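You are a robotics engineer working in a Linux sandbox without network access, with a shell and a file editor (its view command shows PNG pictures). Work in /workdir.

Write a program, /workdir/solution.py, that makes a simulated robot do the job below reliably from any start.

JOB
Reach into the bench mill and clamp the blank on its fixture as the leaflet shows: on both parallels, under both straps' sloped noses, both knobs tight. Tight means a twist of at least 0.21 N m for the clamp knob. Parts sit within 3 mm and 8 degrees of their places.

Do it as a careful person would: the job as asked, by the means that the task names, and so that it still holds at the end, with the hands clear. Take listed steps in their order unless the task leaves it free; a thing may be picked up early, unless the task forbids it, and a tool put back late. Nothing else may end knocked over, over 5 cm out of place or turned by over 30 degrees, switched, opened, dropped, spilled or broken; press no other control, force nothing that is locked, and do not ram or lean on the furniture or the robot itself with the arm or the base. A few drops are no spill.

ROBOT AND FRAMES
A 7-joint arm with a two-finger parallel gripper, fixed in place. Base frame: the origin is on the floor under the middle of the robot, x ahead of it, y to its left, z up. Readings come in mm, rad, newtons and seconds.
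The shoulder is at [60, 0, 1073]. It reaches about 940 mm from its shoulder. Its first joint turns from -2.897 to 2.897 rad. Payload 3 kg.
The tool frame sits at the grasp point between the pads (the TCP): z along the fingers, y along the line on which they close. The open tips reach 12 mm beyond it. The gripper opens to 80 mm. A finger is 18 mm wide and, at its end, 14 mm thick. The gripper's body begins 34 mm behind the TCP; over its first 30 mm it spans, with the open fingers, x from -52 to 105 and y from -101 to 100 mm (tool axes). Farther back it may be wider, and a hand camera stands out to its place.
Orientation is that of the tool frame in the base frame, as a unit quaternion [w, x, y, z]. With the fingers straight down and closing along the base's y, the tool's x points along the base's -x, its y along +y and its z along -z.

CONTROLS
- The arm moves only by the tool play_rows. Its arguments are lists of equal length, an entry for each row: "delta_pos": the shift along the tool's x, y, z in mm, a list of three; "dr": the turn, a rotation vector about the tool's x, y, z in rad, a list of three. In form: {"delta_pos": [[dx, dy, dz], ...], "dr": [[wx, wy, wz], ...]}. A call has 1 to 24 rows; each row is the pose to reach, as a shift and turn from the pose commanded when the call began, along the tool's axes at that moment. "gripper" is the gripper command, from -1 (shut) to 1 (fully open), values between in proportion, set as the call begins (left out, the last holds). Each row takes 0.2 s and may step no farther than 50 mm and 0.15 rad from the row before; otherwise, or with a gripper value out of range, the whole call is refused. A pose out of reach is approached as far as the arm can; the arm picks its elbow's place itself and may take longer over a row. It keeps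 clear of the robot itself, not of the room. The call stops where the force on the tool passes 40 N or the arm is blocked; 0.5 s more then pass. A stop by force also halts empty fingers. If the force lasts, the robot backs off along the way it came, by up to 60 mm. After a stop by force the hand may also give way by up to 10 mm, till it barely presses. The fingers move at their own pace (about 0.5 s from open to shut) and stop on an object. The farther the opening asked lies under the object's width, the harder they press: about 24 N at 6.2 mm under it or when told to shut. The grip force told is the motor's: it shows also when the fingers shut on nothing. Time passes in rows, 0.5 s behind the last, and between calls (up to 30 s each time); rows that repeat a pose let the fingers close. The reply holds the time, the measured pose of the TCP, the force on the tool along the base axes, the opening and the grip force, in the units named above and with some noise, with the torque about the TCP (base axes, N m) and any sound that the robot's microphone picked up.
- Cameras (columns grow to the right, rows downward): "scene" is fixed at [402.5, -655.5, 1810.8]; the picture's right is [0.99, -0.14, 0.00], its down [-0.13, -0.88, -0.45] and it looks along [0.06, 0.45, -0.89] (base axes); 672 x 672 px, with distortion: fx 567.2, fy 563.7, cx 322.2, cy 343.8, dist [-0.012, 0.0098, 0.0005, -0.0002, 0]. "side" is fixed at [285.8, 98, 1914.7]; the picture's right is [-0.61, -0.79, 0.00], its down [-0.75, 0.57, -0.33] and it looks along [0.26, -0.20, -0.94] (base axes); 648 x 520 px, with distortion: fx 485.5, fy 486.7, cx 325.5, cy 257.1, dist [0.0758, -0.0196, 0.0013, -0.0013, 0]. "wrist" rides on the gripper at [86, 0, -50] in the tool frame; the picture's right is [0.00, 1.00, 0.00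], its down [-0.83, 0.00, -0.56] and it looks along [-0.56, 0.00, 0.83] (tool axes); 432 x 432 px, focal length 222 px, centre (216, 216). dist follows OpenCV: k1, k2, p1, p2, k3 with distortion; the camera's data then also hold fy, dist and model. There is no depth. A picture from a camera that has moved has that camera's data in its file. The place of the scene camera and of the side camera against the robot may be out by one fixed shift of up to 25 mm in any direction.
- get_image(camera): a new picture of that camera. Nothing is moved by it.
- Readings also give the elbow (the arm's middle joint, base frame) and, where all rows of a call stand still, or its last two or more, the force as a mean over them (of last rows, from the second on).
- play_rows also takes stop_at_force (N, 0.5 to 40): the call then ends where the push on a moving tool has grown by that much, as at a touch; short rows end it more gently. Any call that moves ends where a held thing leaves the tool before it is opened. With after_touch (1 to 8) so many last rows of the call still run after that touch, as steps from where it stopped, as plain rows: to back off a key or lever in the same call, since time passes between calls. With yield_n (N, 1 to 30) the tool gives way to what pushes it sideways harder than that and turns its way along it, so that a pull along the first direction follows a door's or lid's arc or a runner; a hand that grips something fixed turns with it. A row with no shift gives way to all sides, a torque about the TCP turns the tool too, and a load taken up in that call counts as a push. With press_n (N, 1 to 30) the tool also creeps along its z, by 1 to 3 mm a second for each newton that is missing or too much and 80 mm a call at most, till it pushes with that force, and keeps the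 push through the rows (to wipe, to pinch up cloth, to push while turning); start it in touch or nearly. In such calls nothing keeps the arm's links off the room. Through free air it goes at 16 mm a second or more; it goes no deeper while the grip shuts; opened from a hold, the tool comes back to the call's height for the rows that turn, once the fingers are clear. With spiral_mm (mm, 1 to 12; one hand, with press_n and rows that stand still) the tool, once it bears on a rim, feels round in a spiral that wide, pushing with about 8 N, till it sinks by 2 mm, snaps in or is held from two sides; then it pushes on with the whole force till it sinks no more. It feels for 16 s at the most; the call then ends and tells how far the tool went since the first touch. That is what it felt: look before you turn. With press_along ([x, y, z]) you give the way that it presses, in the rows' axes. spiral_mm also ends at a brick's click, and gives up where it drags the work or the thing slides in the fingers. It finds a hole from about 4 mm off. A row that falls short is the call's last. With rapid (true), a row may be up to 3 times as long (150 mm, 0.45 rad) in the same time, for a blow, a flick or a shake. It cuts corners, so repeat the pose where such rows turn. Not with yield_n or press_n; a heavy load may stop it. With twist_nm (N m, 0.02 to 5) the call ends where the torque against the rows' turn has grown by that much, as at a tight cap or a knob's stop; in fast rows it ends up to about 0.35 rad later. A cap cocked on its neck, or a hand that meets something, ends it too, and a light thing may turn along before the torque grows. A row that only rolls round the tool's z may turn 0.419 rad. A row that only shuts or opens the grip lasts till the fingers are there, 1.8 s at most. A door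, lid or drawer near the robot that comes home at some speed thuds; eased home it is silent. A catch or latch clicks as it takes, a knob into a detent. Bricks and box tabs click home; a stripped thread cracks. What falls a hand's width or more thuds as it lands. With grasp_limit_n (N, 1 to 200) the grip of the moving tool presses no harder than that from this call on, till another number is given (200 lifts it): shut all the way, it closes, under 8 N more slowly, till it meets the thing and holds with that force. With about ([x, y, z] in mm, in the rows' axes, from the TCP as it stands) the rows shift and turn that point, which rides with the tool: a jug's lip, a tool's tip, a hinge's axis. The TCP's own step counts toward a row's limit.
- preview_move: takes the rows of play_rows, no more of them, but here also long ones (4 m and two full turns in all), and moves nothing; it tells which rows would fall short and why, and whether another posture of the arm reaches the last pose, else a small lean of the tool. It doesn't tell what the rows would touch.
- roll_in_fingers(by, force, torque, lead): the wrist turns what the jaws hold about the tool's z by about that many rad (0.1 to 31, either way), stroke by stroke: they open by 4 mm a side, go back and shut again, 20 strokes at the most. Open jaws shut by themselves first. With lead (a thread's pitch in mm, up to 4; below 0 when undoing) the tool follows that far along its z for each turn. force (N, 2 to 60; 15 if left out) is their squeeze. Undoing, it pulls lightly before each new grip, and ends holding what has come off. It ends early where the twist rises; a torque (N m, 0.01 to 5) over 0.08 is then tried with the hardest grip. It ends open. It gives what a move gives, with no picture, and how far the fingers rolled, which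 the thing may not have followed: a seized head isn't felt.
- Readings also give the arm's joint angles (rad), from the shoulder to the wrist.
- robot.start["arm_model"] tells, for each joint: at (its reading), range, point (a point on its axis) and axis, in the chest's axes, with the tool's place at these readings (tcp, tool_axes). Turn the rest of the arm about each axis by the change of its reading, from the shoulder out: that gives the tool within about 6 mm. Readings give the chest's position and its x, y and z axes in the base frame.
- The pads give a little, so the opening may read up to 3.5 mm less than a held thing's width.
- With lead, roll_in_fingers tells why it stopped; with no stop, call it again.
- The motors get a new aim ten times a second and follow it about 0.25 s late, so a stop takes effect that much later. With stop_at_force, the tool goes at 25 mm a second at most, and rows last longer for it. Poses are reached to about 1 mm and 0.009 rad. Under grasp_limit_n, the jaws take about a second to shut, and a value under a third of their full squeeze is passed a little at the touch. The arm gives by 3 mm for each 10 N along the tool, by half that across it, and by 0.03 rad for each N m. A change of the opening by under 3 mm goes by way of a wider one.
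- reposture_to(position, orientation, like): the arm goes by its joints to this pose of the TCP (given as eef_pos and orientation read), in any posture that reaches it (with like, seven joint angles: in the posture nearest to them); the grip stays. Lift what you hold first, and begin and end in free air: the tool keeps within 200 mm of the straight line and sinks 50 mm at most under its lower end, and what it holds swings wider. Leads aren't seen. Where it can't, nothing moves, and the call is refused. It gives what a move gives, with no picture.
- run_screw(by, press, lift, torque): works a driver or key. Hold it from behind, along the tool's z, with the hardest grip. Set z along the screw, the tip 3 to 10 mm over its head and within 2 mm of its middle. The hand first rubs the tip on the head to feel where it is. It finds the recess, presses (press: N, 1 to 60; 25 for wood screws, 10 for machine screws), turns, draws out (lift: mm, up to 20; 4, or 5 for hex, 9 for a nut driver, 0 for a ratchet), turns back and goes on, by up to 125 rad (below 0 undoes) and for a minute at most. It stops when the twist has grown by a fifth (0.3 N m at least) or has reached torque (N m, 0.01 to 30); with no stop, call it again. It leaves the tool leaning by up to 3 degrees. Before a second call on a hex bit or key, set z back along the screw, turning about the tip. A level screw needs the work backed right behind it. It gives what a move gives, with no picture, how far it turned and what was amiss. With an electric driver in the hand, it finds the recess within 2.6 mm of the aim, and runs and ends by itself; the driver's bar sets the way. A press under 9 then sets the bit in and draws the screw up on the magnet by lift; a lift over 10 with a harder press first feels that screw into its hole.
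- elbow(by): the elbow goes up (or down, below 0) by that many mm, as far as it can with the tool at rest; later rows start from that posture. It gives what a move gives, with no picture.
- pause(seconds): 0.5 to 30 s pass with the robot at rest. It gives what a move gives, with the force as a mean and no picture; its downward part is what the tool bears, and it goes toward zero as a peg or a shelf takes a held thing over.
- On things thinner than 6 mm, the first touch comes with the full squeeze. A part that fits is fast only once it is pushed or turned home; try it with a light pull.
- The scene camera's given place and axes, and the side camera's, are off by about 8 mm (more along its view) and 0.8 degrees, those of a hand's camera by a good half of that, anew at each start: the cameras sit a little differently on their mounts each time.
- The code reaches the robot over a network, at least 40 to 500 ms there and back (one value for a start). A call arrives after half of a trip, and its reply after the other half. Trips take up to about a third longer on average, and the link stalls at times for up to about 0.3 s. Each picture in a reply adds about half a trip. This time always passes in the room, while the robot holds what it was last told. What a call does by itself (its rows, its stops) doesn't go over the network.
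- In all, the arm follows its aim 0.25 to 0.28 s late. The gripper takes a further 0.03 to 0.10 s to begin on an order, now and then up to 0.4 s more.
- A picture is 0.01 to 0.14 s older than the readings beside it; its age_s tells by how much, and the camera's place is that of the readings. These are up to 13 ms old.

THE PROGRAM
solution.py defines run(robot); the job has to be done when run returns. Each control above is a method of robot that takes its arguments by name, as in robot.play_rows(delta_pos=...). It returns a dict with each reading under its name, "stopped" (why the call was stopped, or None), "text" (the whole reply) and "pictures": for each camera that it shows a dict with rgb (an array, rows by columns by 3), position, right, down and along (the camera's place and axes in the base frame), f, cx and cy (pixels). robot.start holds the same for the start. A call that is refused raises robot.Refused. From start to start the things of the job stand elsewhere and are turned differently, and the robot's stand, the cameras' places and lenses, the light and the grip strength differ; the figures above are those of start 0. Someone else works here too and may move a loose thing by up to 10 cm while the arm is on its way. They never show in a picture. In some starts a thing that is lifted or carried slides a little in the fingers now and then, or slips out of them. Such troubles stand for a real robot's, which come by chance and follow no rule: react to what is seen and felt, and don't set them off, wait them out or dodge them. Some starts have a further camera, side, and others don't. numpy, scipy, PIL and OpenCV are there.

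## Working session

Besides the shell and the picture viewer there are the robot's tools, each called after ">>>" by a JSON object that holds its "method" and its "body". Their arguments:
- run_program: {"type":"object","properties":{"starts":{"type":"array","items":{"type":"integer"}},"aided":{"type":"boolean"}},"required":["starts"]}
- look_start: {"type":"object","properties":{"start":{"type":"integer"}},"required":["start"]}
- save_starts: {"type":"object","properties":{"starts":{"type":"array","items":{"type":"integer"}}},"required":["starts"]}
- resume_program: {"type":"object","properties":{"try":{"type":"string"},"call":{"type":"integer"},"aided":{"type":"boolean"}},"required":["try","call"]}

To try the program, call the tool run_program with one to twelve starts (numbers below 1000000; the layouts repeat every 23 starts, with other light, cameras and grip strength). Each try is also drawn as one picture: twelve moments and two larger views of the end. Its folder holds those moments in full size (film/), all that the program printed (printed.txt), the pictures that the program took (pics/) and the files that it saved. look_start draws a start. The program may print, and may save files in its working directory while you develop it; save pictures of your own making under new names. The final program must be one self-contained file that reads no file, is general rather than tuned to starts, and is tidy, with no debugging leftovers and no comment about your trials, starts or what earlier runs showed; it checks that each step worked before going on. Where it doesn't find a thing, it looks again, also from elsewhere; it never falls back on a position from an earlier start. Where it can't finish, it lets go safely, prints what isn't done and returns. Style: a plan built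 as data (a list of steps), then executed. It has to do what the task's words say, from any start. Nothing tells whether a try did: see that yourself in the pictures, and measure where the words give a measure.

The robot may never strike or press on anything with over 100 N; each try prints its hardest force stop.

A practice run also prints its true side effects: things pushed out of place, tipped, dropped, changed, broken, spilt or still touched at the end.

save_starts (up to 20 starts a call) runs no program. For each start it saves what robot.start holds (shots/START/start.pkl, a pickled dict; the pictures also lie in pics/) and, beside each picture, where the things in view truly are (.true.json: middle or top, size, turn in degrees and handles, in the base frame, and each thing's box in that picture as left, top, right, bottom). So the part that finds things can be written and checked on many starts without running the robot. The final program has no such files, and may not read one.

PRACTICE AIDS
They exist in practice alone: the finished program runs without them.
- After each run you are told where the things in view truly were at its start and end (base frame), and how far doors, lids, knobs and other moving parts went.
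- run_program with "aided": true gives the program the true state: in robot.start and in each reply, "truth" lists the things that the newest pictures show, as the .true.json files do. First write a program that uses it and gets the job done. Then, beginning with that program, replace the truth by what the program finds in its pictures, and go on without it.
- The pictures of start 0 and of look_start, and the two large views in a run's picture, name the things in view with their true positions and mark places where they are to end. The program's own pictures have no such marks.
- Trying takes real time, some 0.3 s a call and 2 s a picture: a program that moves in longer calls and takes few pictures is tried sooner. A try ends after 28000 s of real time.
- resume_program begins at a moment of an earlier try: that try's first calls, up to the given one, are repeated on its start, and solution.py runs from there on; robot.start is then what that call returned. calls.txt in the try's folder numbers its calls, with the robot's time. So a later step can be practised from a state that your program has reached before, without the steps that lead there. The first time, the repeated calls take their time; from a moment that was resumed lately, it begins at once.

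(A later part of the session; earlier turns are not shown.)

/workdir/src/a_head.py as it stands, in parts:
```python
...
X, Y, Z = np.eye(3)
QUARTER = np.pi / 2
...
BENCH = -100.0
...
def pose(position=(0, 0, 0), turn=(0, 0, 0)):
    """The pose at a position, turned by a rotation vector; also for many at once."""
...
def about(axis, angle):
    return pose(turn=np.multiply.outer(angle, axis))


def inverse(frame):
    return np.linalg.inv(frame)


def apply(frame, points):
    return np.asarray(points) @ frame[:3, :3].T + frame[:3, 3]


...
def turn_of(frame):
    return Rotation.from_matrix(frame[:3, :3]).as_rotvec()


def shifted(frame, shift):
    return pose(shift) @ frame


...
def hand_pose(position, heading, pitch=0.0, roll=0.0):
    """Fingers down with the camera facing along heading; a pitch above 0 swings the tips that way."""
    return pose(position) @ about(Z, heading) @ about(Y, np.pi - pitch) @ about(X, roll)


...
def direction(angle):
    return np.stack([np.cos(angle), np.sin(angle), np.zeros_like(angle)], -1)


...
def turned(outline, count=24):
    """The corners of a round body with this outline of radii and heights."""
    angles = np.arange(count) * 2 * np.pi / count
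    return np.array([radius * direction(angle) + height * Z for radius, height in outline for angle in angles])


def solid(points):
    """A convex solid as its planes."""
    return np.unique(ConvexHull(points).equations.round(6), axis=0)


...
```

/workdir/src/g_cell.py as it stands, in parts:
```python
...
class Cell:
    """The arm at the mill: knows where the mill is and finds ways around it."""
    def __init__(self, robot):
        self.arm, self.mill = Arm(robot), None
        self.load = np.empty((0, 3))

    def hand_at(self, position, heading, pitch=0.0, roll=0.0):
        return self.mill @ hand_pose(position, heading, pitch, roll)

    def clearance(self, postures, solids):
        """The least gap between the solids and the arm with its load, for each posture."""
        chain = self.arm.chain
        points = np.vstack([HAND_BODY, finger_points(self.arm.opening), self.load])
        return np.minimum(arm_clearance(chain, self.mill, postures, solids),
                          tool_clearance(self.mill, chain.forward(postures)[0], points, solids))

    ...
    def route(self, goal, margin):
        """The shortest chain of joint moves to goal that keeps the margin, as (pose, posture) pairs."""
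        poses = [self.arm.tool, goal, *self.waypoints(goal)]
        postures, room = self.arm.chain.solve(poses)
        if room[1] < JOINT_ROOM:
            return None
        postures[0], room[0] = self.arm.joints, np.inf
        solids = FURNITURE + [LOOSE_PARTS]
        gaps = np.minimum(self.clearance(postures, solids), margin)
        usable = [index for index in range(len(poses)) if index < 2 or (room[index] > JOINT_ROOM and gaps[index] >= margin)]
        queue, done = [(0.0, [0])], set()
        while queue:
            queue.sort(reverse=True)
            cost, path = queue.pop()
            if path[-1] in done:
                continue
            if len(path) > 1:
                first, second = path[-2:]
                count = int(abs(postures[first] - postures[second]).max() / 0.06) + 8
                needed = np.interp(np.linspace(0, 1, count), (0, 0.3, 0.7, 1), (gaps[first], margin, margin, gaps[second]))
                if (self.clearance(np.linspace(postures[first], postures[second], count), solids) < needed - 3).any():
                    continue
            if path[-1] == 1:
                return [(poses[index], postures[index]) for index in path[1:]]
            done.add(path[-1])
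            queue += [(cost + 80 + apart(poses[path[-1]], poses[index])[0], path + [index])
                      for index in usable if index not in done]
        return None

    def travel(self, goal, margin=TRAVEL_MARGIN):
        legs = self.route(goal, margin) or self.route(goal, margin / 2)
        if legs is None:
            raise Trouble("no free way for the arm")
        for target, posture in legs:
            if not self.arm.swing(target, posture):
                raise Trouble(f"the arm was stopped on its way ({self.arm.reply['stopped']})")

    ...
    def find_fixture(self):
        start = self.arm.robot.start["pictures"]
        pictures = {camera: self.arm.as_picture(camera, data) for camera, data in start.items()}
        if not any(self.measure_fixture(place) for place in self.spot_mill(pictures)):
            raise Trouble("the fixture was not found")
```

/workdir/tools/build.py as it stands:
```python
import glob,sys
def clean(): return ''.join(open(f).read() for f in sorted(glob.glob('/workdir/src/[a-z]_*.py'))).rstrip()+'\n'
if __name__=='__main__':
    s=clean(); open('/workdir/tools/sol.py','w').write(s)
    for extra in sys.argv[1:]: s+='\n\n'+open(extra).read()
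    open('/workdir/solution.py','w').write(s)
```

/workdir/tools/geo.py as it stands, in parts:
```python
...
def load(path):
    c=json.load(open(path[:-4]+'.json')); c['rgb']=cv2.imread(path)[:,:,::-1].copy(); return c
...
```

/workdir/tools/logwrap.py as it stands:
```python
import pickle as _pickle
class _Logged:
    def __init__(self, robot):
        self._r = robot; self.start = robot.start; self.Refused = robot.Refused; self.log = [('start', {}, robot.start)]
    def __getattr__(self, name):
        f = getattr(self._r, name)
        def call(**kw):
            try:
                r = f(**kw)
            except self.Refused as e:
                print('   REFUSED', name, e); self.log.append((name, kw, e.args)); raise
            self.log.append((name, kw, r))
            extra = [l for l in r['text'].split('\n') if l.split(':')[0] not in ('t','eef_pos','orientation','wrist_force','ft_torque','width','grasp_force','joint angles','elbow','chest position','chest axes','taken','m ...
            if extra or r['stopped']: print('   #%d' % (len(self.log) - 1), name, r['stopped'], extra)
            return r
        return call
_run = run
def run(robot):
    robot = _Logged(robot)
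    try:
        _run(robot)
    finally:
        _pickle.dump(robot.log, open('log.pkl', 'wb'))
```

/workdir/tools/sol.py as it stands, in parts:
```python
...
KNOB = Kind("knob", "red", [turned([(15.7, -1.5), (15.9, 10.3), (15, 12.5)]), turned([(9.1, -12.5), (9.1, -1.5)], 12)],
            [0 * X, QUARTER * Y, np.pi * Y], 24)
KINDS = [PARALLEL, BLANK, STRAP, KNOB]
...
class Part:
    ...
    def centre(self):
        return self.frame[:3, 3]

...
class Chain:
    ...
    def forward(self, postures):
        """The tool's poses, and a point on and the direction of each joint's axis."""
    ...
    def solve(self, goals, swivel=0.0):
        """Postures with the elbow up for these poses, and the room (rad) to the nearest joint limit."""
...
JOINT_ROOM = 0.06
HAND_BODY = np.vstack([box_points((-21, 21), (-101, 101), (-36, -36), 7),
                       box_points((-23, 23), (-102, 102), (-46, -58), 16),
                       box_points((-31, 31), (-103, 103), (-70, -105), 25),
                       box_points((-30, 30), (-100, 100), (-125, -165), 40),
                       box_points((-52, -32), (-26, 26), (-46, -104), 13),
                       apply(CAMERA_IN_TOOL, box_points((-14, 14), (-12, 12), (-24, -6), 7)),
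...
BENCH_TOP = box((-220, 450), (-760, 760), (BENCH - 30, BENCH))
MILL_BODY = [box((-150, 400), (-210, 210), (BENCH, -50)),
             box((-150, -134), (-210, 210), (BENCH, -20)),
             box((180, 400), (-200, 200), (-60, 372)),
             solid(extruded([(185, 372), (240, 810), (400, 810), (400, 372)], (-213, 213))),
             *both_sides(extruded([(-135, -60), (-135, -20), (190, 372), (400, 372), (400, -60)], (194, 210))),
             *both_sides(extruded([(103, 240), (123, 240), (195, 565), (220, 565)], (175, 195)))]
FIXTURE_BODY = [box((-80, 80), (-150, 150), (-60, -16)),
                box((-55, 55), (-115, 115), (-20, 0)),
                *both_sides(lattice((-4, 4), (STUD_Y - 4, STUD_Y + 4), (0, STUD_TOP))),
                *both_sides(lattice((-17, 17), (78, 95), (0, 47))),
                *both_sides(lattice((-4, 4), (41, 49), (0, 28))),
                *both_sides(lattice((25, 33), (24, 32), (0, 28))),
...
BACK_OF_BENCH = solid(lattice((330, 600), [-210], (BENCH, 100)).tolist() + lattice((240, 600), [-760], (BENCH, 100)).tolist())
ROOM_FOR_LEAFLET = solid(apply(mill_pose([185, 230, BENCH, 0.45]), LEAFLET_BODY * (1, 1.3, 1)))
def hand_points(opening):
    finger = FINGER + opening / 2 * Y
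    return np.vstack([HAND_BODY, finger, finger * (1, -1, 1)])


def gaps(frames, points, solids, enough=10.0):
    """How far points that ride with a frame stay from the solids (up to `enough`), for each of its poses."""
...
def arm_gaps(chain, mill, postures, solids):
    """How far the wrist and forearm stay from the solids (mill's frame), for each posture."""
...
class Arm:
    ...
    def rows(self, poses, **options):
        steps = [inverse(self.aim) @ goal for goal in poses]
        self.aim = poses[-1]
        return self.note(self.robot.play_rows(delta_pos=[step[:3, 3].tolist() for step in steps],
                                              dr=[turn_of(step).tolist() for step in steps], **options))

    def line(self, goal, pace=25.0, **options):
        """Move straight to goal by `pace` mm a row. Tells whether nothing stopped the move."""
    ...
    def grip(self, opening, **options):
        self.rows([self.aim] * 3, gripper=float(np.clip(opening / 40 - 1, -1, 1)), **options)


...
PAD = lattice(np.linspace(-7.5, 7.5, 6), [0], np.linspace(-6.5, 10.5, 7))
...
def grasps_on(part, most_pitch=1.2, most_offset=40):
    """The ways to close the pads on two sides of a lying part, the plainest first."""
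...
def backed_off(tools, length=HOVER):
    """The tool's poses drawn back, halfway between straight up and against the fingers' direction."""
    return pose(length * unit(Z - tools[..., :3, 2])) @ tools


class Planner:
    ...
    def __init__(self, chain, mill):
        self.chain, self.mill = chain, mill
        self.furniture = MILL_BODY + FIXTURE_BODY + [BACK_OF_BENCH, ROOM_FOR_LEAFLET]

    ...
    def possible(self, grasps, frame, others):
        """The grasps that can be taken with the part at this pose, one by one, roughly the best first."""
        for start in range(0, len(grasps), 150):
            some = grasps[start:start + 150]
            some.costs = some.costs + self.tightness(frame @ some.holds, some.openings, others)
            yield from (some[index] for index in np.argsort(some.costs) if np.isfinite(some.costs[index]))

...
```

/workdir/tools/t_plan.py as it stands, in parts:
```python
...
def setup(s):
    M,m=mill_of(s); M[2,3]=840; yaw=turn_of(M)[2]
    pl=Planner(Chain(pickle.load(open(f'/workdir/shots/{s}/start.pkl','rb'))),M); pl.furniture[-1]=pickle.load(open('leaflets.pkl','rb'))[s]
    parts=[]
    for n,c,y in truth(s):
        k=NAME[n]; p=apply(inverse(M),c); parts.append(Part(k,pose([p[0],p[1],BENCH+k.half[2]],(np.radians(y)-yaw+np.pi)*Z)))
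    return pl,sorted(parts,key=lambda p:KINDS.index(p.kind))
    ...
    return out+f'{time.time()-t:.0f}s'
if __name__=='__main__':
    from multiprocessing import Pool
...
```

```bash
cd /workdir/tools; cat > t_p2.py <<'E'
from t_plan import *
def sample_grasps(part,n,rng,maxroll,maxskew):
    kind,frame=part.kind,part.frame
    cor=apply(frame,kind.corners)-part.centre
    base=np.arctan2(frame[1,0],frame[0,0])
    heading=base+rng.integers(4,size=n)*QUARTER if kind is not KNOB else rng.uniform(0,2*np.pi,n)
    w=np.ptp(direction(heading+QUARTER)@cor.T,axis=1); L=np.ptp(direction(heading)@cor.T,axis=1)
    pitch=rng.uniform(-1.2,0.9,n); roll=rng.uniform(-1,1,n)*maxroll*rng.uniform(0,1,n); skew=rng.uniform(-1,1,n)*maxskew*rng.uniform(0,1,n)*(kind is not KNOB)
    roll[w>70]*=0.15; skew[w>70]*=0.15
    off=rng.uniform(-1,1,n)*(L/2+4); rise=rng.uniform(-8,6,n)
    T=pose(part.centre+off[:,None]*direction(heading)+(cor[:,2].max()+rise[:,None])*Z)@about(Z,heading+skew)@about(X,roll)@about(Y,np.pi-pitch)
    H=inverse(frame)@T
    P=kind.solids[0] if kind is not KNOB else solid(turned([(16,-1.5),(16,12.5)],12))
    local=P@H  # n,planes,4
    val=local[...,:3]@PAD.T+local[...,3:]; ny=local[...,1:2]
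    t=-val/np.where(abs(ny)<1e-6,1e-6,ny)
    hi=np.where(ny>=-1e-6,t,1e9); lo=np.where(ny<-1e-6,t,-1e9)
    hit=hi.min(1)>lo.max(1)
    f1=np.take_along_axis(np.broadcast_to(ny,t.shape),hi.argmin(1)[:,None],1)[:,0]>0.7
    f2=np.take_along_axis(np.broadcast_to(ny,t.shape),lo.argmax(1)[:,None],1)[:,0]<-0.7
    pads=np.minimum((hit&f1).mean(1),(hit&f2).mean(1))
    widths=2*np.where(hit,np.maximum(hi.min(1),-lo.max(1)),0).max(1)
    cost=10*abs(pitch)+25*abs(roll)+20*abs(skew)+0.25*abs(off)+12*(0.7-pads).clip(0)+4*(w>70)
    ok=(pads>0.12)&(widths<77)
    o=np.flatnonzero(ok); o=o[np.argsort(cost[o])]
    return T[o],widths[o],pads[o],cost[o],np.c_[np.degrees((heading+np.pi)%(2*np.pi)-np.pi),pitch,roll,skew,off,w][o]
def search(pl,p,others,swivels,maxroll,maxskew):
    rng=np.random.default_rng(0); best=None; nh=0
    T,w,pads,cost,par=sample_grasps(p,12000,rng,maxroll,maxskew)
    op=np.minimum(np.ceil((w+6)/4)*4,80); ok=np.ones(len(T),bool)
    for o in np.unique(op):
        pts=hand_points(o)
        for length in (0,30):
            i=np.flatnonzero((op==o)&ok); ok[i]=gaps(backed_off(T[i],length),pts,[BENCH_TOP],2)>=2
            i=np.flatnonzero((op==o)&ok); ok[i]=gaps(backed_off(T[i],length),pts,pl.furniture+others+[p.solid()],1.5)>=1.5
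    i=np.flatnonzero(ok); res=[]
    if not len(i): return 'nohand'
    for sw in swivels:
        good=np.ones(len(i),bool)
        for length in (0,40):
            q,room=pl.chain.solve(pl.mill@backed_off(T[i],length),sw)
            good&=(room>JOINT_ROOM)&(arm_gaps(pl.chain,pl.mill,q,pl.furniture+[BENCH_TOP])>8)
        if good.any():
            j=i[good][0]; return f'sw{sw} n{good.sum()} {np.round(par[j],2).tolist()} pad{pads[j]:.2f}'
    return f'noarm({len(i)})'
def one(s):
    pl,parts=setup(s); out=''
    for i,p in enumerate(parts):
        others=[q.solid() for q in parts if q is not p and KINDS.index(q.kind)>=KINDS.index(p.kind)]
        if next(pl.possible(grasps_on(p),p.frame,others),None) is None:
            out+=f'{s} {p.kind.name[0]} {p.centre[:2].round()} '+search(pl,p,others,(0,0.5,-0.5,1,-1),0.55,0.6)+'\n'
    return out
if __name__=='__main__':
    from multiprocessing import Pool
    for r in Pool(2).imap(one,eval(sys.argv[1])): print(r,end='',flush=True)
E
export OMP_NUM_THREADS=1 OPENBLAS_NUM_THREADS=1; timeout 500 python3 t_p2.py "range(23)"
```

```text
0 p [  0. 284.] sw0 n1 [175.2, -0.97, 0.16, -0.48, 19.62, 12.0] pad0.57
0 b [-99. 421.] sw0 n85 [127.2, 0.44, -0.07, -0.13, -5.61, 48.0] pad0.57
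0 s [  16. -266.] nohand
1 p [-34. 267.] sw0 n3 [-119.12, -0.08, 0.25, 0.02, -22.09, 12.0] pad0.52
1 s [  35. -253.] nohand
2 p [-50. 248.] sw0 n2 [150.98, -0.97, -0.08, -0.36, 22.87, 12.0] pad0.60
2 s [  13. -259.] nohand
3 p [  5. 247.] sw0 n7 [-116.0, 0.31, 0.18, -0.03, -27.21, 12.0] pad0.40
5 b [-176.  111.] nohand
7 p [ 59. 251.] noarm(468)
7 b [-15. 470.] sw-0.5 n1 [161.16, -0.83, 0.03, 0.55, 28.92, 48.0] pad0.14
7 s [-175. -103.] nohand
8 p [-164.   95.] nohand
8 p [143. 225.] noarm(12)
9 p [ 87. 255.] noarm(573)
9 s [-165.   38.] nohand
9 s [  -4. -330.] sw0 n6 [18.99, 0.52, -0.0, 0.21, 2.42, 24.0] pad0.29
11 p [ 73. 247.] noarm(388)
11 b [ 23. 383.] noarm(1747)
11 s [-159. -255.] sw0 n2 [164.0, -0.06, 0.01, 0.21, 22.02, 24.0] pad0.26
12 p [-60. 271.] sw0 n30 [-115.96, 0.19, 0.03, -0.0, -2.39, 76.0] pad0.26
12 p [  2. 264.] sw-0.5 n1 [-92.96, 0.18, 0.22, 0.49, -25.25, 12.0] pad0.43
12 b [-122.  432.] sw0 n20 [168.04, -0.75, -0.02, 0.5, 7.01, 48.0] pad0.76
12 s [-124. -261.] nohand
13 k [  87. -226.] sw0 n2 [-112.22, -0.93, -0.02, -0.0, 17.78, 31.8] pad0.17
14 p [ 83. 249.] sw0 n14 [87.12, -0.75, -0.02, 0.5, 6.69, 12.0] pad0.76
14 b [-68. 296.] sw0 n1 [-175.88, 0.61, -0.1, 0.53, -20.05, 48.0] pad0.31
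15 p [ 87. 249.] noarm(278)
15 s [  14. -302.] sw0 n5 [-44.82, -0.52, 0.03, 0.0, 13.75, 24.0] pad0.26
16 p [-32. 221.] nohand
16 b [-104.  409.] sw0 n43 [118.02, 0.59, -0.04, -0.16, 3.23, 48.0] pad0.67
17 k [ 126. -420.] sw0 n7 [145.05, -0.92, 0.01, 0.0, 9.44, 31.76] pad0.38
20 p [-170.   68.] nohand
21 b [-104.  256.] noarm(2)
22 s [  93. -267.] nohand
```

```bash
cd /workdir; python3 - <<'E'
p='src/g_cell.py'; s=open(p).read()
s=s.replace('''        points = np.vstack([HAND_BODY, finger_points(self.arm.opening), self.load])
        return np.minimum(arm_clearance(chain, self.mill, postures, solids),
                          tool_clearance(self.mill, chain.forward(postures)[0], points, solids))''','''        points = np.vstack([hand_points(self.arm.opening), self.load])
        return np.minimum(arm_gaps(chain, self.mill, postures, solids),
                          gaps(inverse(self.mill) @ chain.forward(postures)[0], points, solids, 60))''')
s=s.replace("        gaps = np.minimum(self.clearance","        room_at = np.minimum(self.clearance").replace("gaps[index]","room_at[index]").replace("gaps[first]","room_at[first]").replace("gaps[second]","room_at[second]")
s=s.replace("FURNITURE","self.furniture").replace("        self.load = np.empty((0, 3))\n","        self.load = np.empty((0, 3))\n        self.furniture = MILL_BODY + FIXTURE_BODY + [BACK_OF_BENCH, ROOM_FOR_LEAFLET]\n")
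open(p,'w').write(s)
E
cat > tools/x_drag.py <<'E'
def run(robot):
    cell = Cell(robot); cell.find_fixture(); arm=cell.arm; M=cell.mill
    def tr(name,near):
        r=robot.get_image(camera='wrist'); T=r['truth']; T=T['things'] if isinstance(T,dict) else T
        T=[t for t in T if name in t['name']]
        t=min(T,key=lambda t:np.linalg.norm(apply(inverse(M),t['centre'])[:2]-near)); c=apply(inverse(M),t['centre'])
        print('  ',name,c.round(1),round(t['yaw']-np.degrees(turn_of(M)[2])),'tilt',t['tilt']); return c,np.radians(t['yaw'])-turn_of(M)[2]
    arm.grip(0)
    for name,near,top,tests in (('strap',(-114,-406),14,[(4,0,0,0),(10,0,0,QUARTER),(8,20,0.5,0)]),('blank',(-123,356),22,[(5,0,0,0),(12,0,0,np.pi),(12,30,0.4,QUARTER)]),('parallel',(-31,401),24,[(6,0,0,0),(6,28,0.4,0),(6,28,0,0.5),(6,28,0,QUARTER),(6,0,0,QUARTER)])):
        c=np.r_[near,0]
        for N,off,pitch,ang in tests:
            cell.travel(cell.hand_at((c[0],c[1],0),0.5,0.0)); c,yaw=tr(name,c[:2])
            if name=='parallel' and np.cos(yaw)>0: yaw+=np.pi
            T=hand_pose((0,0,0),0.5,pitch); tip=apply(T,[-9 if pitch<0 else 9 if pitch>0 else 0,0,12])
            T=shifted(T,np.r_[(c+off*direction(yaw))[:2],BENCH+top+8]-tip)
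            arm.line(M@T); arm.line(M@shifted(T,-14*Z),3,stop_at_force=2); z0=arm.tool[2,3]
            d=M[:3,:3]@direction(yaw+ang); A=arm.aim
            r=arm.rows([A]*3+[shifted(A,d*k*3) for k in range(1,11)]+[shifted(A,d*30)]*2,press_n=N,press_along=(-Z@A[:3,:3]).tolist())
            F=np.array(r['wrist_force']); print(name,N,off,pitch,round(ang,2),'Fz',F[2],'Fd',round(F@d,1),'moved',((arm.tool[:3,3]-A[:3,3])@d).round(1),'dz',round(arm.tool[2,3]-z0,1),r['stopped'],r['t'])
            arm.aim=arm.tool; arm.line(shifted(arm.tool,50*Z))
        cell.travel(cell.hand_at((c[0],c[1],0),0.5,0.0)); tr(name,c[:2])
E
python3 tools/build.py tools/x_drag.py tools/logwrap.py
```

```text
(no output)
```

>>> {"method": "run_program", "body": {"starts": [13], "aided": true}}

```text
start 13: the program crashed; ended at 102 s after 59 calls; force stops 0; side effects: none; picture: runs/011_start13/film.png
truly, at the start (base frame, mm): short blank middle [135.0, 709.0, 751.0], turned 133.0 degrees; short parallel middle [169.0, 806.0, 752.0], turned -153.0 degrees; clamp strap middle [852.0, 215.0, 747.0], turned -125.0 degrees; short parallel middle [268.0, 702.0, 752.0], turned -24.0 degrees; clamp strap middle [681.0, 177.0, 747.0], turned -75.0 degrees; clamp knob middle [695.0, 446.0, 753.0], turned -37.0 degrees; clamp knob middle [652.0, 266.0, 752.0], turned 32.0 degrees
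truly, at the end (base frame, mm): short blank middle [51.0, 716.0, 751.0], turned 134.0 degrees; short parallel middle [169.0, 806.0, 752.0], turned -153.0 degrees; clamp strap middle [852.0, 215.0, 747.0], turned -125.0 degrees; short parallel middle [268.0, 702.0, 752.0], turned -24.0 degrees; clamp strap middle [725.0, 140.0, 747.0], turned -74.0 degrees; clamp knob middle [695.0, 446.0, 753.0], turned -37.0 degrees; clamp knob middle [652.0, 266.0, 752.0], turned 32.0 degrees; fixture leaflet middle [325.0, 1081.0, 873.0], turned -11.0 degrees
out the tool's z of: [2.269, -4.189]"]
   #43 play_rows None ["joints allow a turn about the tool's z of: [2.269, -4.189]"]
   #44 play_rows None ["joints allow a turn about the tool's z of: [2.094, -4.189]"]
blank 5 0 0 0 Fz 4.7 Fd -5.0 moved 27.8 dz -17.1 None 78.0
   #45 play_rows None ["joints allow a turn about the tool's z of: [2.094, -4.189]"]
   blank [-149.2  448.5  -90.2] 89 tilt 0
   #48 play_rows None ["joints allow a turn about the tool's z of: [1.92, -4.189]"]
   #49 play_rows stopped in row 5: the force on the tool changed by as much as was asked; the commanded pose now lies on the row's line, as far along as the tool got ["joints allow a turn about the tool's z of: [1.92, -4.189]", "stopped in row 5: the force on the tool changed by as much as was asked; the commanded pose now lies on the row's line, as far along as the tool got"]
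   #50 play_rows None ["joints allow a turn about the tool's z of: [2.094, -4.363]"]
blank 12 0 0 3.14 Fz 12.5 Fd -3.8 moved 26.2 dz 0.0 None 88.3
   #51 play_rows None ["joints allow a turn about the tool's z of: [2.094, -4.363]"]
   blank [-149.3  420.2  -90.2] 89 tilt 0
   #54 play_rows None ["joints allow a turn about the tool's z of: [2.269, -4.712]"]
   #55 play_rows stopped in row 5: the force on the tool changed by as much as was asked; the commanded pose now lies on the row's line, as far along as the tool got ["joints allow a turn about the tool's z of: [2.269, -4.712]", "stopped in row 5: the force on the tool changed by as much as was asked; the commanded pose now lies on the row's line, as far along as the tool got"]
   #56 play_rows None ["joints allow a turn about the tool's z of: [2.269, -4.712]"]
blank 12 30 0.4 1.57 Fz 11.3 Fd -3.8 moved 27.0 dz -0.2 None 98.5
   #57 play_rows None ["joints allow a turn about the tool's z of: [2.269, -4.712]"]
   blank [-176.8  421.   -90.2] 89 tilt 0
Traceback (most recent call last):
  File "solution.py", line 1069, in run
    _run(robot)
    ~~~~^^^^^^^
  File "solution.py", line 1037, in run
    cell.travel(cell.hand_at((c[0],c[1],0),0.5,0.0)); c,yaw=tr(name,c[:2])
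    ~~~~~~~~~~~^^^^^^^^^^^^^^^^^^^^^^^^^^^^^^^^^^^^^
  File "solution.py", line 974, in travel
    raise Trouble("no free way for the arm")
<run_path>.Trouble: no free way for the arm
```

```bash
cd /workdir; sed -i "s/if l.split(':')\[0\] not in (/if not l.startswith('stopped in row') and l.split(':')[0] not in (\"joints allow a turn about the tool's z of\",'truth',/; s/if extra or r\['stopped'\]: print('   #%d' % (len(self.log) - 1), name, r\['stopped'\], extra)/if extra or r['stopped']: print('   #%d' % (len(self.log) - 1), name, (r['stopped'] or '').replace('the force on the tool changed by as much as was asked','touch').split(';')[0], extra or '')/" tools/logwrap.py; grep -v '^   #' runs/011_start13/printed.txt | head -20; python3 - <<'E'
import pickle
L=pickle.load(open('/workdir/runs/011_start13/log.pkl','rb'))
print(L[49][2].keys()); print(L[49][2]['text'][:1200])
E
```

```text
fixture at [474.1 544.3 841.2], turned 45.1 degrees, from 7 views
   strap [-114.2 -405.8  -94.2] -120 tilt 0
strap 4 0 0 0 Fz 3.6 Fd -1.4 moved 29.8 dz 0.1 None 38.4
   strap [-122.  -422.   -94.2] -120 tilt 0
strap 10 0 0 1.57 Fz 9.8 Fd -2.6 moved 31.0 dz 0.1 None 49.4
   strap [ -95.2 -437.6  -94.2] -119 tilt 0
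strap 8 20 0.5 0 Fz 8.3 Fd -2.8 moved 28.8 dz 0.0 None 59.5
   strap [-109.4 -463.1  -94.2] -119 tilt 0
   blank [-122.5  356.5  -90.2] 88 tilt 0
blank 5 0 0 0 Fz 4.7 Fd -5.0 moved 27.8 dz -17.1 None 78.0
   blank [-149.2  448.5  -90.2] 89 tilt 0
blank 12 0 0 3.14 Fz 12.5 Fd -3.8 moved 26.2 dz 0.0 None 88.3
   blank [-149.3  420.2  -90.2] 89 tilt 0
blank 12 30 0.4 1.57 Fz 11.3 Fd -3.8 moved 27.0 dz -0.2 None 98.5
   blank [-176.8  421.   -90.2] 89 tilt 0
Traceback (most recent call last):
dict_keys(['stopped', 'text', 't', 'eef_pos', 'orientation', 'wrist_force', 'ft_torque', 'width', 'grasp_force', 'joint angles', 'elbow', "joints allow a turn about the tool's z of", 'chest position', 'chest axes', 'stopped in row 5', 'truth', 'pictures'])
t: 84.5
eef_pos: [51.6, 754.7, 774.2]
orientation: [0.001, -0.599, 0.801, -0.002]
wrist_force: [-0.6, 0.2, 0.9]
ft_torque: [-0.04, 0.03, 0.0]
width: 0.0
grasp_force: 30.6
joint angles: [1.548, 1.056, 0.052, 1.189, -0.063, 0.899, 0.326]
elbow: [61.1, 318.7, 1155.9]
joints allow a turn about the tool's z of: [1.92, -4.189]
chest position: [-0.0, 0.1, 1073.0]
chest axes: [[1.0, 0.0, 0.0], [0.0, 1.0, 0.0], [0.0, 0.0, 1.0]]
stopped in row 5: the force on the tool changed by as much as was asked; the commanded pose now lies on the row's line, as far along as the tool got
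```

```bash
cd /workdir; ls; wc -l src/*.py tools/*.py
```

```text
pics
runs
shots
solution.py
src
start0
tools
view
   135 src/a_head.py
   114 src/b_camera.py
   168 src/c_mill.py
   204 src/d_parts.py
   163 src/e_arm.py
   119 src/f_plan.py
   122 src/g_cell.py
    26 tools/base.py
     6 tools/build.py
    56 tools/cal0.py
    49 tools/coarse.py
    39 tools/db.py
    35 tools/ef.py
    31 tools/geo.py
    13 tools/kin.py
    23 tools/logwrap.py
    14 tools/mont.py
  1023 tools/sol.py
    13 tools/t_cal.py
    27 tools/t_det.py
    19 tools/t_dist.py
     8 tools/t_k.py
    55 tools/t_p2.py
    25 tools/t_plan.py
    14 tools/t_s.py
    21 tools/t_s2.py
     6 tools/t_v1.py
    19 tools/t_w.py
    21 tools/x_drag.py
    18 tools/x_probe.py
     7 tools/x_survey.py
     8 tools/x_wall.py
  2601 total
```

```bash
cd /workdir; cat src/a_head.py src/b_camera.py
```

```text
"""Clamp a blank on the fixture of a bench mill: two parallels, the blank, two straps, two knobs.

Lengths are in mm, angles in rad, poses are 4 x 4 matrices. The mill's frame has its origin in the
middle of the fixture plate's top, x into the mill, y to the left and z up.
"""
import itertools
from dataclasses import dataclass, field

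import cv2
import numpy as np
from scipy.ndimage import map_coordinates
from scipy.spatial import ConvexHull
from scipy.spatial.transform import Rotation

X, Y, Z = np.eye(3)
QUARTER = np.pi / 2

BENCH_HEIGHT = 740.0
BENCH = -100.0
STUD_Y, STUD_TOP = 62.0, 60.0
POCKET_X = 17.0


class Trouble(Exception):
    """A step did not work out."""


# ---------------------------------------------------------------------------------------------- poses

def pose(position=(0, 0, 0), turn=(0, 0, 0)):
    """The pose at a position, turned by a rotation vector; also for many at once."""
    position, turn = np.broadcast_arrays(np.asarray(position, float), np.asarray(turn, float))
    result = np.tile(np.eye(4), position.shape[:-1] + (1, 1))
    result[..., :3, :3] = Rotation.from_rotvec(turn.copy()).as_matrix()
    result[..., :3, 3] = position
    return result


def about(axis, angle):
    return pose(turn=np.multiply.outer(angle, axis))


def inverse(frame):
    return np.linalg.inv(frame)


def apply(frame, points):
    return np.asarray(points) @ frame[:3, :3].T + frame[:3, 3]


def apply_each(frames, points):
    return points @ frames[:, :3, :3].transpose(0, 2, 1) + frames[:, None, :3, 3]


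def turn_of(frame):
    return Rotation.from_matrix(frame[:3, :3]).as_rotvec()


def shifted(frame, shift):
    return pose(shift) @ frame


def apart(first, second):
    """The distance and the angle between two poses."""
    step = inverse(first) @ second
    return np.linalg.norm(step[:3, 3]), np.linalg.norm(turn_of(step))


def hand_pose(position, heading, pitch=0.0, roll=0.0):
    """Fingers down with the camera facing along heading; a pitch above 0 swings the tips that way."""
    return pose(position) @ about(Z, heading) @ about(Y, np.pi - pitch) @ about(X, roll)


def lattice(*axes):
    return np.stack(np.meshgrid(*axes, indexing="ij"), -1).reshape(-1, len(axes)).astype(float)


def unit(vectors):
    return vectors / np.maximum(np.linalg.norm(vectors, axis=-1, keepdims=True), 1e-9)


def direction(angle):
    return np.stack([np.cos(angle), np.sin(angle), np.zeros_like(angle)], -1)


def box_points(xs, ys, zs, spacing):
    """Points on the surface of a box."""
    points = lattice(*(np.linspace(*span, int(np.ceil(abs(span[1] - span[0]) / spacing)) + 1) for span in (xs, ys, zs)))
    return points[((points == points.min(0)) | (points == points.max(0))).any(1)]


def extruded(outline, ys):
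    return np.array([(x, y, z) for x, z in outline for y in ys], float)


def turned(outline, count=24):
    """The corners of a round body with this outline of radii and heights."""
    angles = np.arange(count) * 2 * np.pi / count
    return np.array([radius * direction(angle) + height * Z for radius, height in outline for angle in angles])


def solid(points):
    """A convex solid as its planes."""
    return np.unique(ConvexHull(points).equations.round(6), axis=0)


def box(xs, ys, zs):
    return solid(lattice(xs, ys, zs))


def both_sides(points):
    return [solid(np.multiply(points, (1, side, 1))) for side in (1, -1)]


def distance(points, solids):
    """A lower bound of each point's distance from the nearest solid; below 0 inside."""
    flat = np.reshape(points, (-1, 3))
    found = [np.min([(planes[:, :3] @ some.T + planes[:, 3:]).max(0) for planes in solids], 0)
             for some in np.array_split(flat, len(flat) // 8000 + 1)]
    return np.concatenate(found).reshape(np.shape(points)[:-1])


def behind(eyes, points, planes):
    """For each eye and point, whether the solid is in the way."""
    near = planes[:, :3] @ points.T + planes[:, 3:]
    far = (eyes @ planes[:, :3].T + planes[:, 3])[:, :, None]
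    crossing = near / (near - far + 1e-9)
    enters = np.where(near > 0, np.where(far > 0, 2, crossing), 0).max(1)
    return enters < np.where((near <= 0) & (far > 0), crossing, 1).min(1)


def hidden(eye, points, solids):
    return np.any([behind(eye[None], points, planes)[0] for planes in solids], 0)


# ------------------------------------------------------------------------------------------- pictures

CAMERA_IN_TOOL = pose((86.2, 0, -50.2), -0.5974 * Y) @ pose(turn=QUARTER * Z)
MOUNT_SPREAD = np.array([5, 5, 5, 0.01, 0.01, 0.01])
FINGER_ROW = 275
FINGER_OUTLINE = np.vstack([lattice((-10, 10), (0.3, 15), (-10, 13)), lattice((-12, 12), (6, 30), [-40])])


class Picture:
    """A picture with its camera. The hand camera's pose is the tool's, corrected by `mount`."""

    def __init__(self, data, tool_position=None, mount=None, opening=0.0):
        self.rgb = np.asarray(data["rgb"], np.float32)[..., :3]
        self.grey = cv2.GaussianBlur(self.rgb.mean(2), (0, 0), 0.6)
        colour = cv2.GaussianBlur(self.rgb, (0, 0), 0.8) + 4
        red, green, blue = np.moveaxis(colour / colour.mean(2, keepdims=True), 2, 0)
        self.greenness = green - (red + blue) / 2
        self.likeness = {"red": np.clip((red - green - 0.3) / 0.5, 0, 1), "blue": np.clip((blue - green - 0.1) / 0.2, 0, 1)}
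        self.likeness["steel"] = np.clip((0.16 - self.greenness) / 0.11, 0, 1) * (1 - sum(self.likeness.values())).clip(0)
        self.focal = np.array([data["f"], data.get("fy", data["f"])], float)
        self.centre = np.array([data["cx"], data["cy"]], float)
        self.size = np.array(self.grey.shape[::-1])
        self.mount, self.opening = mount, opening
        axes = Rotation.from_matrix(np.array([data["right"], data["down"], data["along"]], float).T)
        self.given = pose(data["position"], axes.as_rotvec())
        if mount is not None:
            self.tool = self.given @ inverse(CAMERA_IN_TOOL)
            self.tool[:3, 3] = tool_position
            self.given = self.tool @ CAMERA_IN_TOOL

    def camera(self, mount=None):
        mount = self.mount if mount is None else mount
        return self.given if mount is None else self.given @ pose(mount[:3], mount[3:])

    def eye(self):
        return self.camera()[:3, 3]

    def project(self, points, mount=None):
        camera = self.camera(mount)
        seen = (points - camera[:3, 3]) @ camera[:3, :3]
        return self.focal * seen[..., :2] / np.maximum(seen[..., 2:], 1.0) + self.centre

    def on_level(self, pixels, height):
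        """Where the rays through these pixels meet a level plane."""
        camera = self.camera()
        flat = (np.asarray(pixels, float) - self.centre) / self.focal
        rays = np.concatenate([flat, np.ones_like(flat[..., :1])], -1) @ camera[:3, :3].T
        return camera[:3, 3] + rays * (height - camera[2, 3]) / np.minimum(rays[..., 2:], -1e-3)

    def holds(self, pixels, border=3):
        return ((pixels > border) & (pixels < self.size - 1 - border)).all(-1)

    def behind_fingers(self, points):
        if self.mount is None:
            return np.zeros(len(points), bool)
        local = inverse(self.tool)
        return hidden(apply(local, self.eye()), apply(local, points), both_sides(FINGER_OUTLINE + self.opening / 2 * Y))


def sample(image, pixels):
    return map_coordinates(image, [pixels[..., 1], pixels[..., 0]], order=1, mode="nearest")


def line_edge(start, end, bright, count):
    """Edge samples, one row each: the point, the edge's direction and the way to its brighter side."""
    start, end = np.asarray(start, float), np.asarray(end, float)
    share = (np.arange(count)[:, None] + 1) / (count + 1)
    return np.hstack([start + share * (end - start), np.tile([*unit(end - start), *bright], (count, 1))])


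def circle_edge(centre, radius, bright_outside, count):
    angle = np.arange(count) * 2 * np.pi / count
    out = np.c_[np.cos(angle), np.sin(angle), 0 * angle]
    return np.hstack([centre + radius * out, np.cross(Z, out), out if bright_outside else -out])


def edge_pixels(picture, frame, edges):
    """The samples in the picture: their pixels, and the directions across and along them."""
    at, ahead, aside = (picture.project(apply(frame, edges[:, :3] + 0.1 * step))
                        for step in (0, edges[:, 3:6], edges[:, 6:9]))
    along = unit(ahead - at)
    across = np.c_[-along[:, 1], along[:, 0]]
    return at, across * np.where(((aside - at) * across).sum(1, keepdims=True) < 0, -1, 1), along


def profiles(image, at, across, along, reach):
    """The image's slope across each sample, in half pixels from -reach to reach."""
    offsets = np.arange(-reach - 0.5, reach + 0.6, 0.5)
    line = at[:, None] + offsets[:, None] * across[:, None]
    value = np.mean([sample(image, line + side * along[:, None]) for side in (-0.7, 0, 0.7)], 0)
    return value[:, 2:] - value[:, :-2]


def steepest(slopes, floor):
    """The offset of each profile's peak in pixels, and whether it is a clear one."""
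    rows, middle = np.arange(len(slopes)), slopes.shape[1] // 2
    peak = np.clip(slopes.argmax(1), 1, slopes.shape[1] - 2)
    before, top, after = (slopes[rows, peak + step] for step in (-1, 0, 1))
    fine = np.clip((before - after) / (2 * np.minimum(before - 2 * top + after, -1e-6)), -1, 1)
    return (peak - middle + fine) / 2, (top >= before) & (top >= after) & (top > floor)


def robust_fit(misses, guess, prior, spread, scale, rounds=4):
    """Gauss-Newton with Cauchy weights. `misses` gives pixel errors; `spread` weighs the prior."""
    values = np.array(guess, float)
    for _ in range(rounds):
        miss = misses(values)
        slope = np.array([misses(values + step) - miss for step in np.diag(spread) * 1e-3]).T * 1e3
        weight = 1 / (1 + (miss / scale) ** 2)
        normal = slope.T @ (slope * weight[:, None]) + np.eye(len(values))
        values -= spread * np.linalg.solve(normal, slope.T @ (weight * miss) + (values - prior) / spread)
    return values
```

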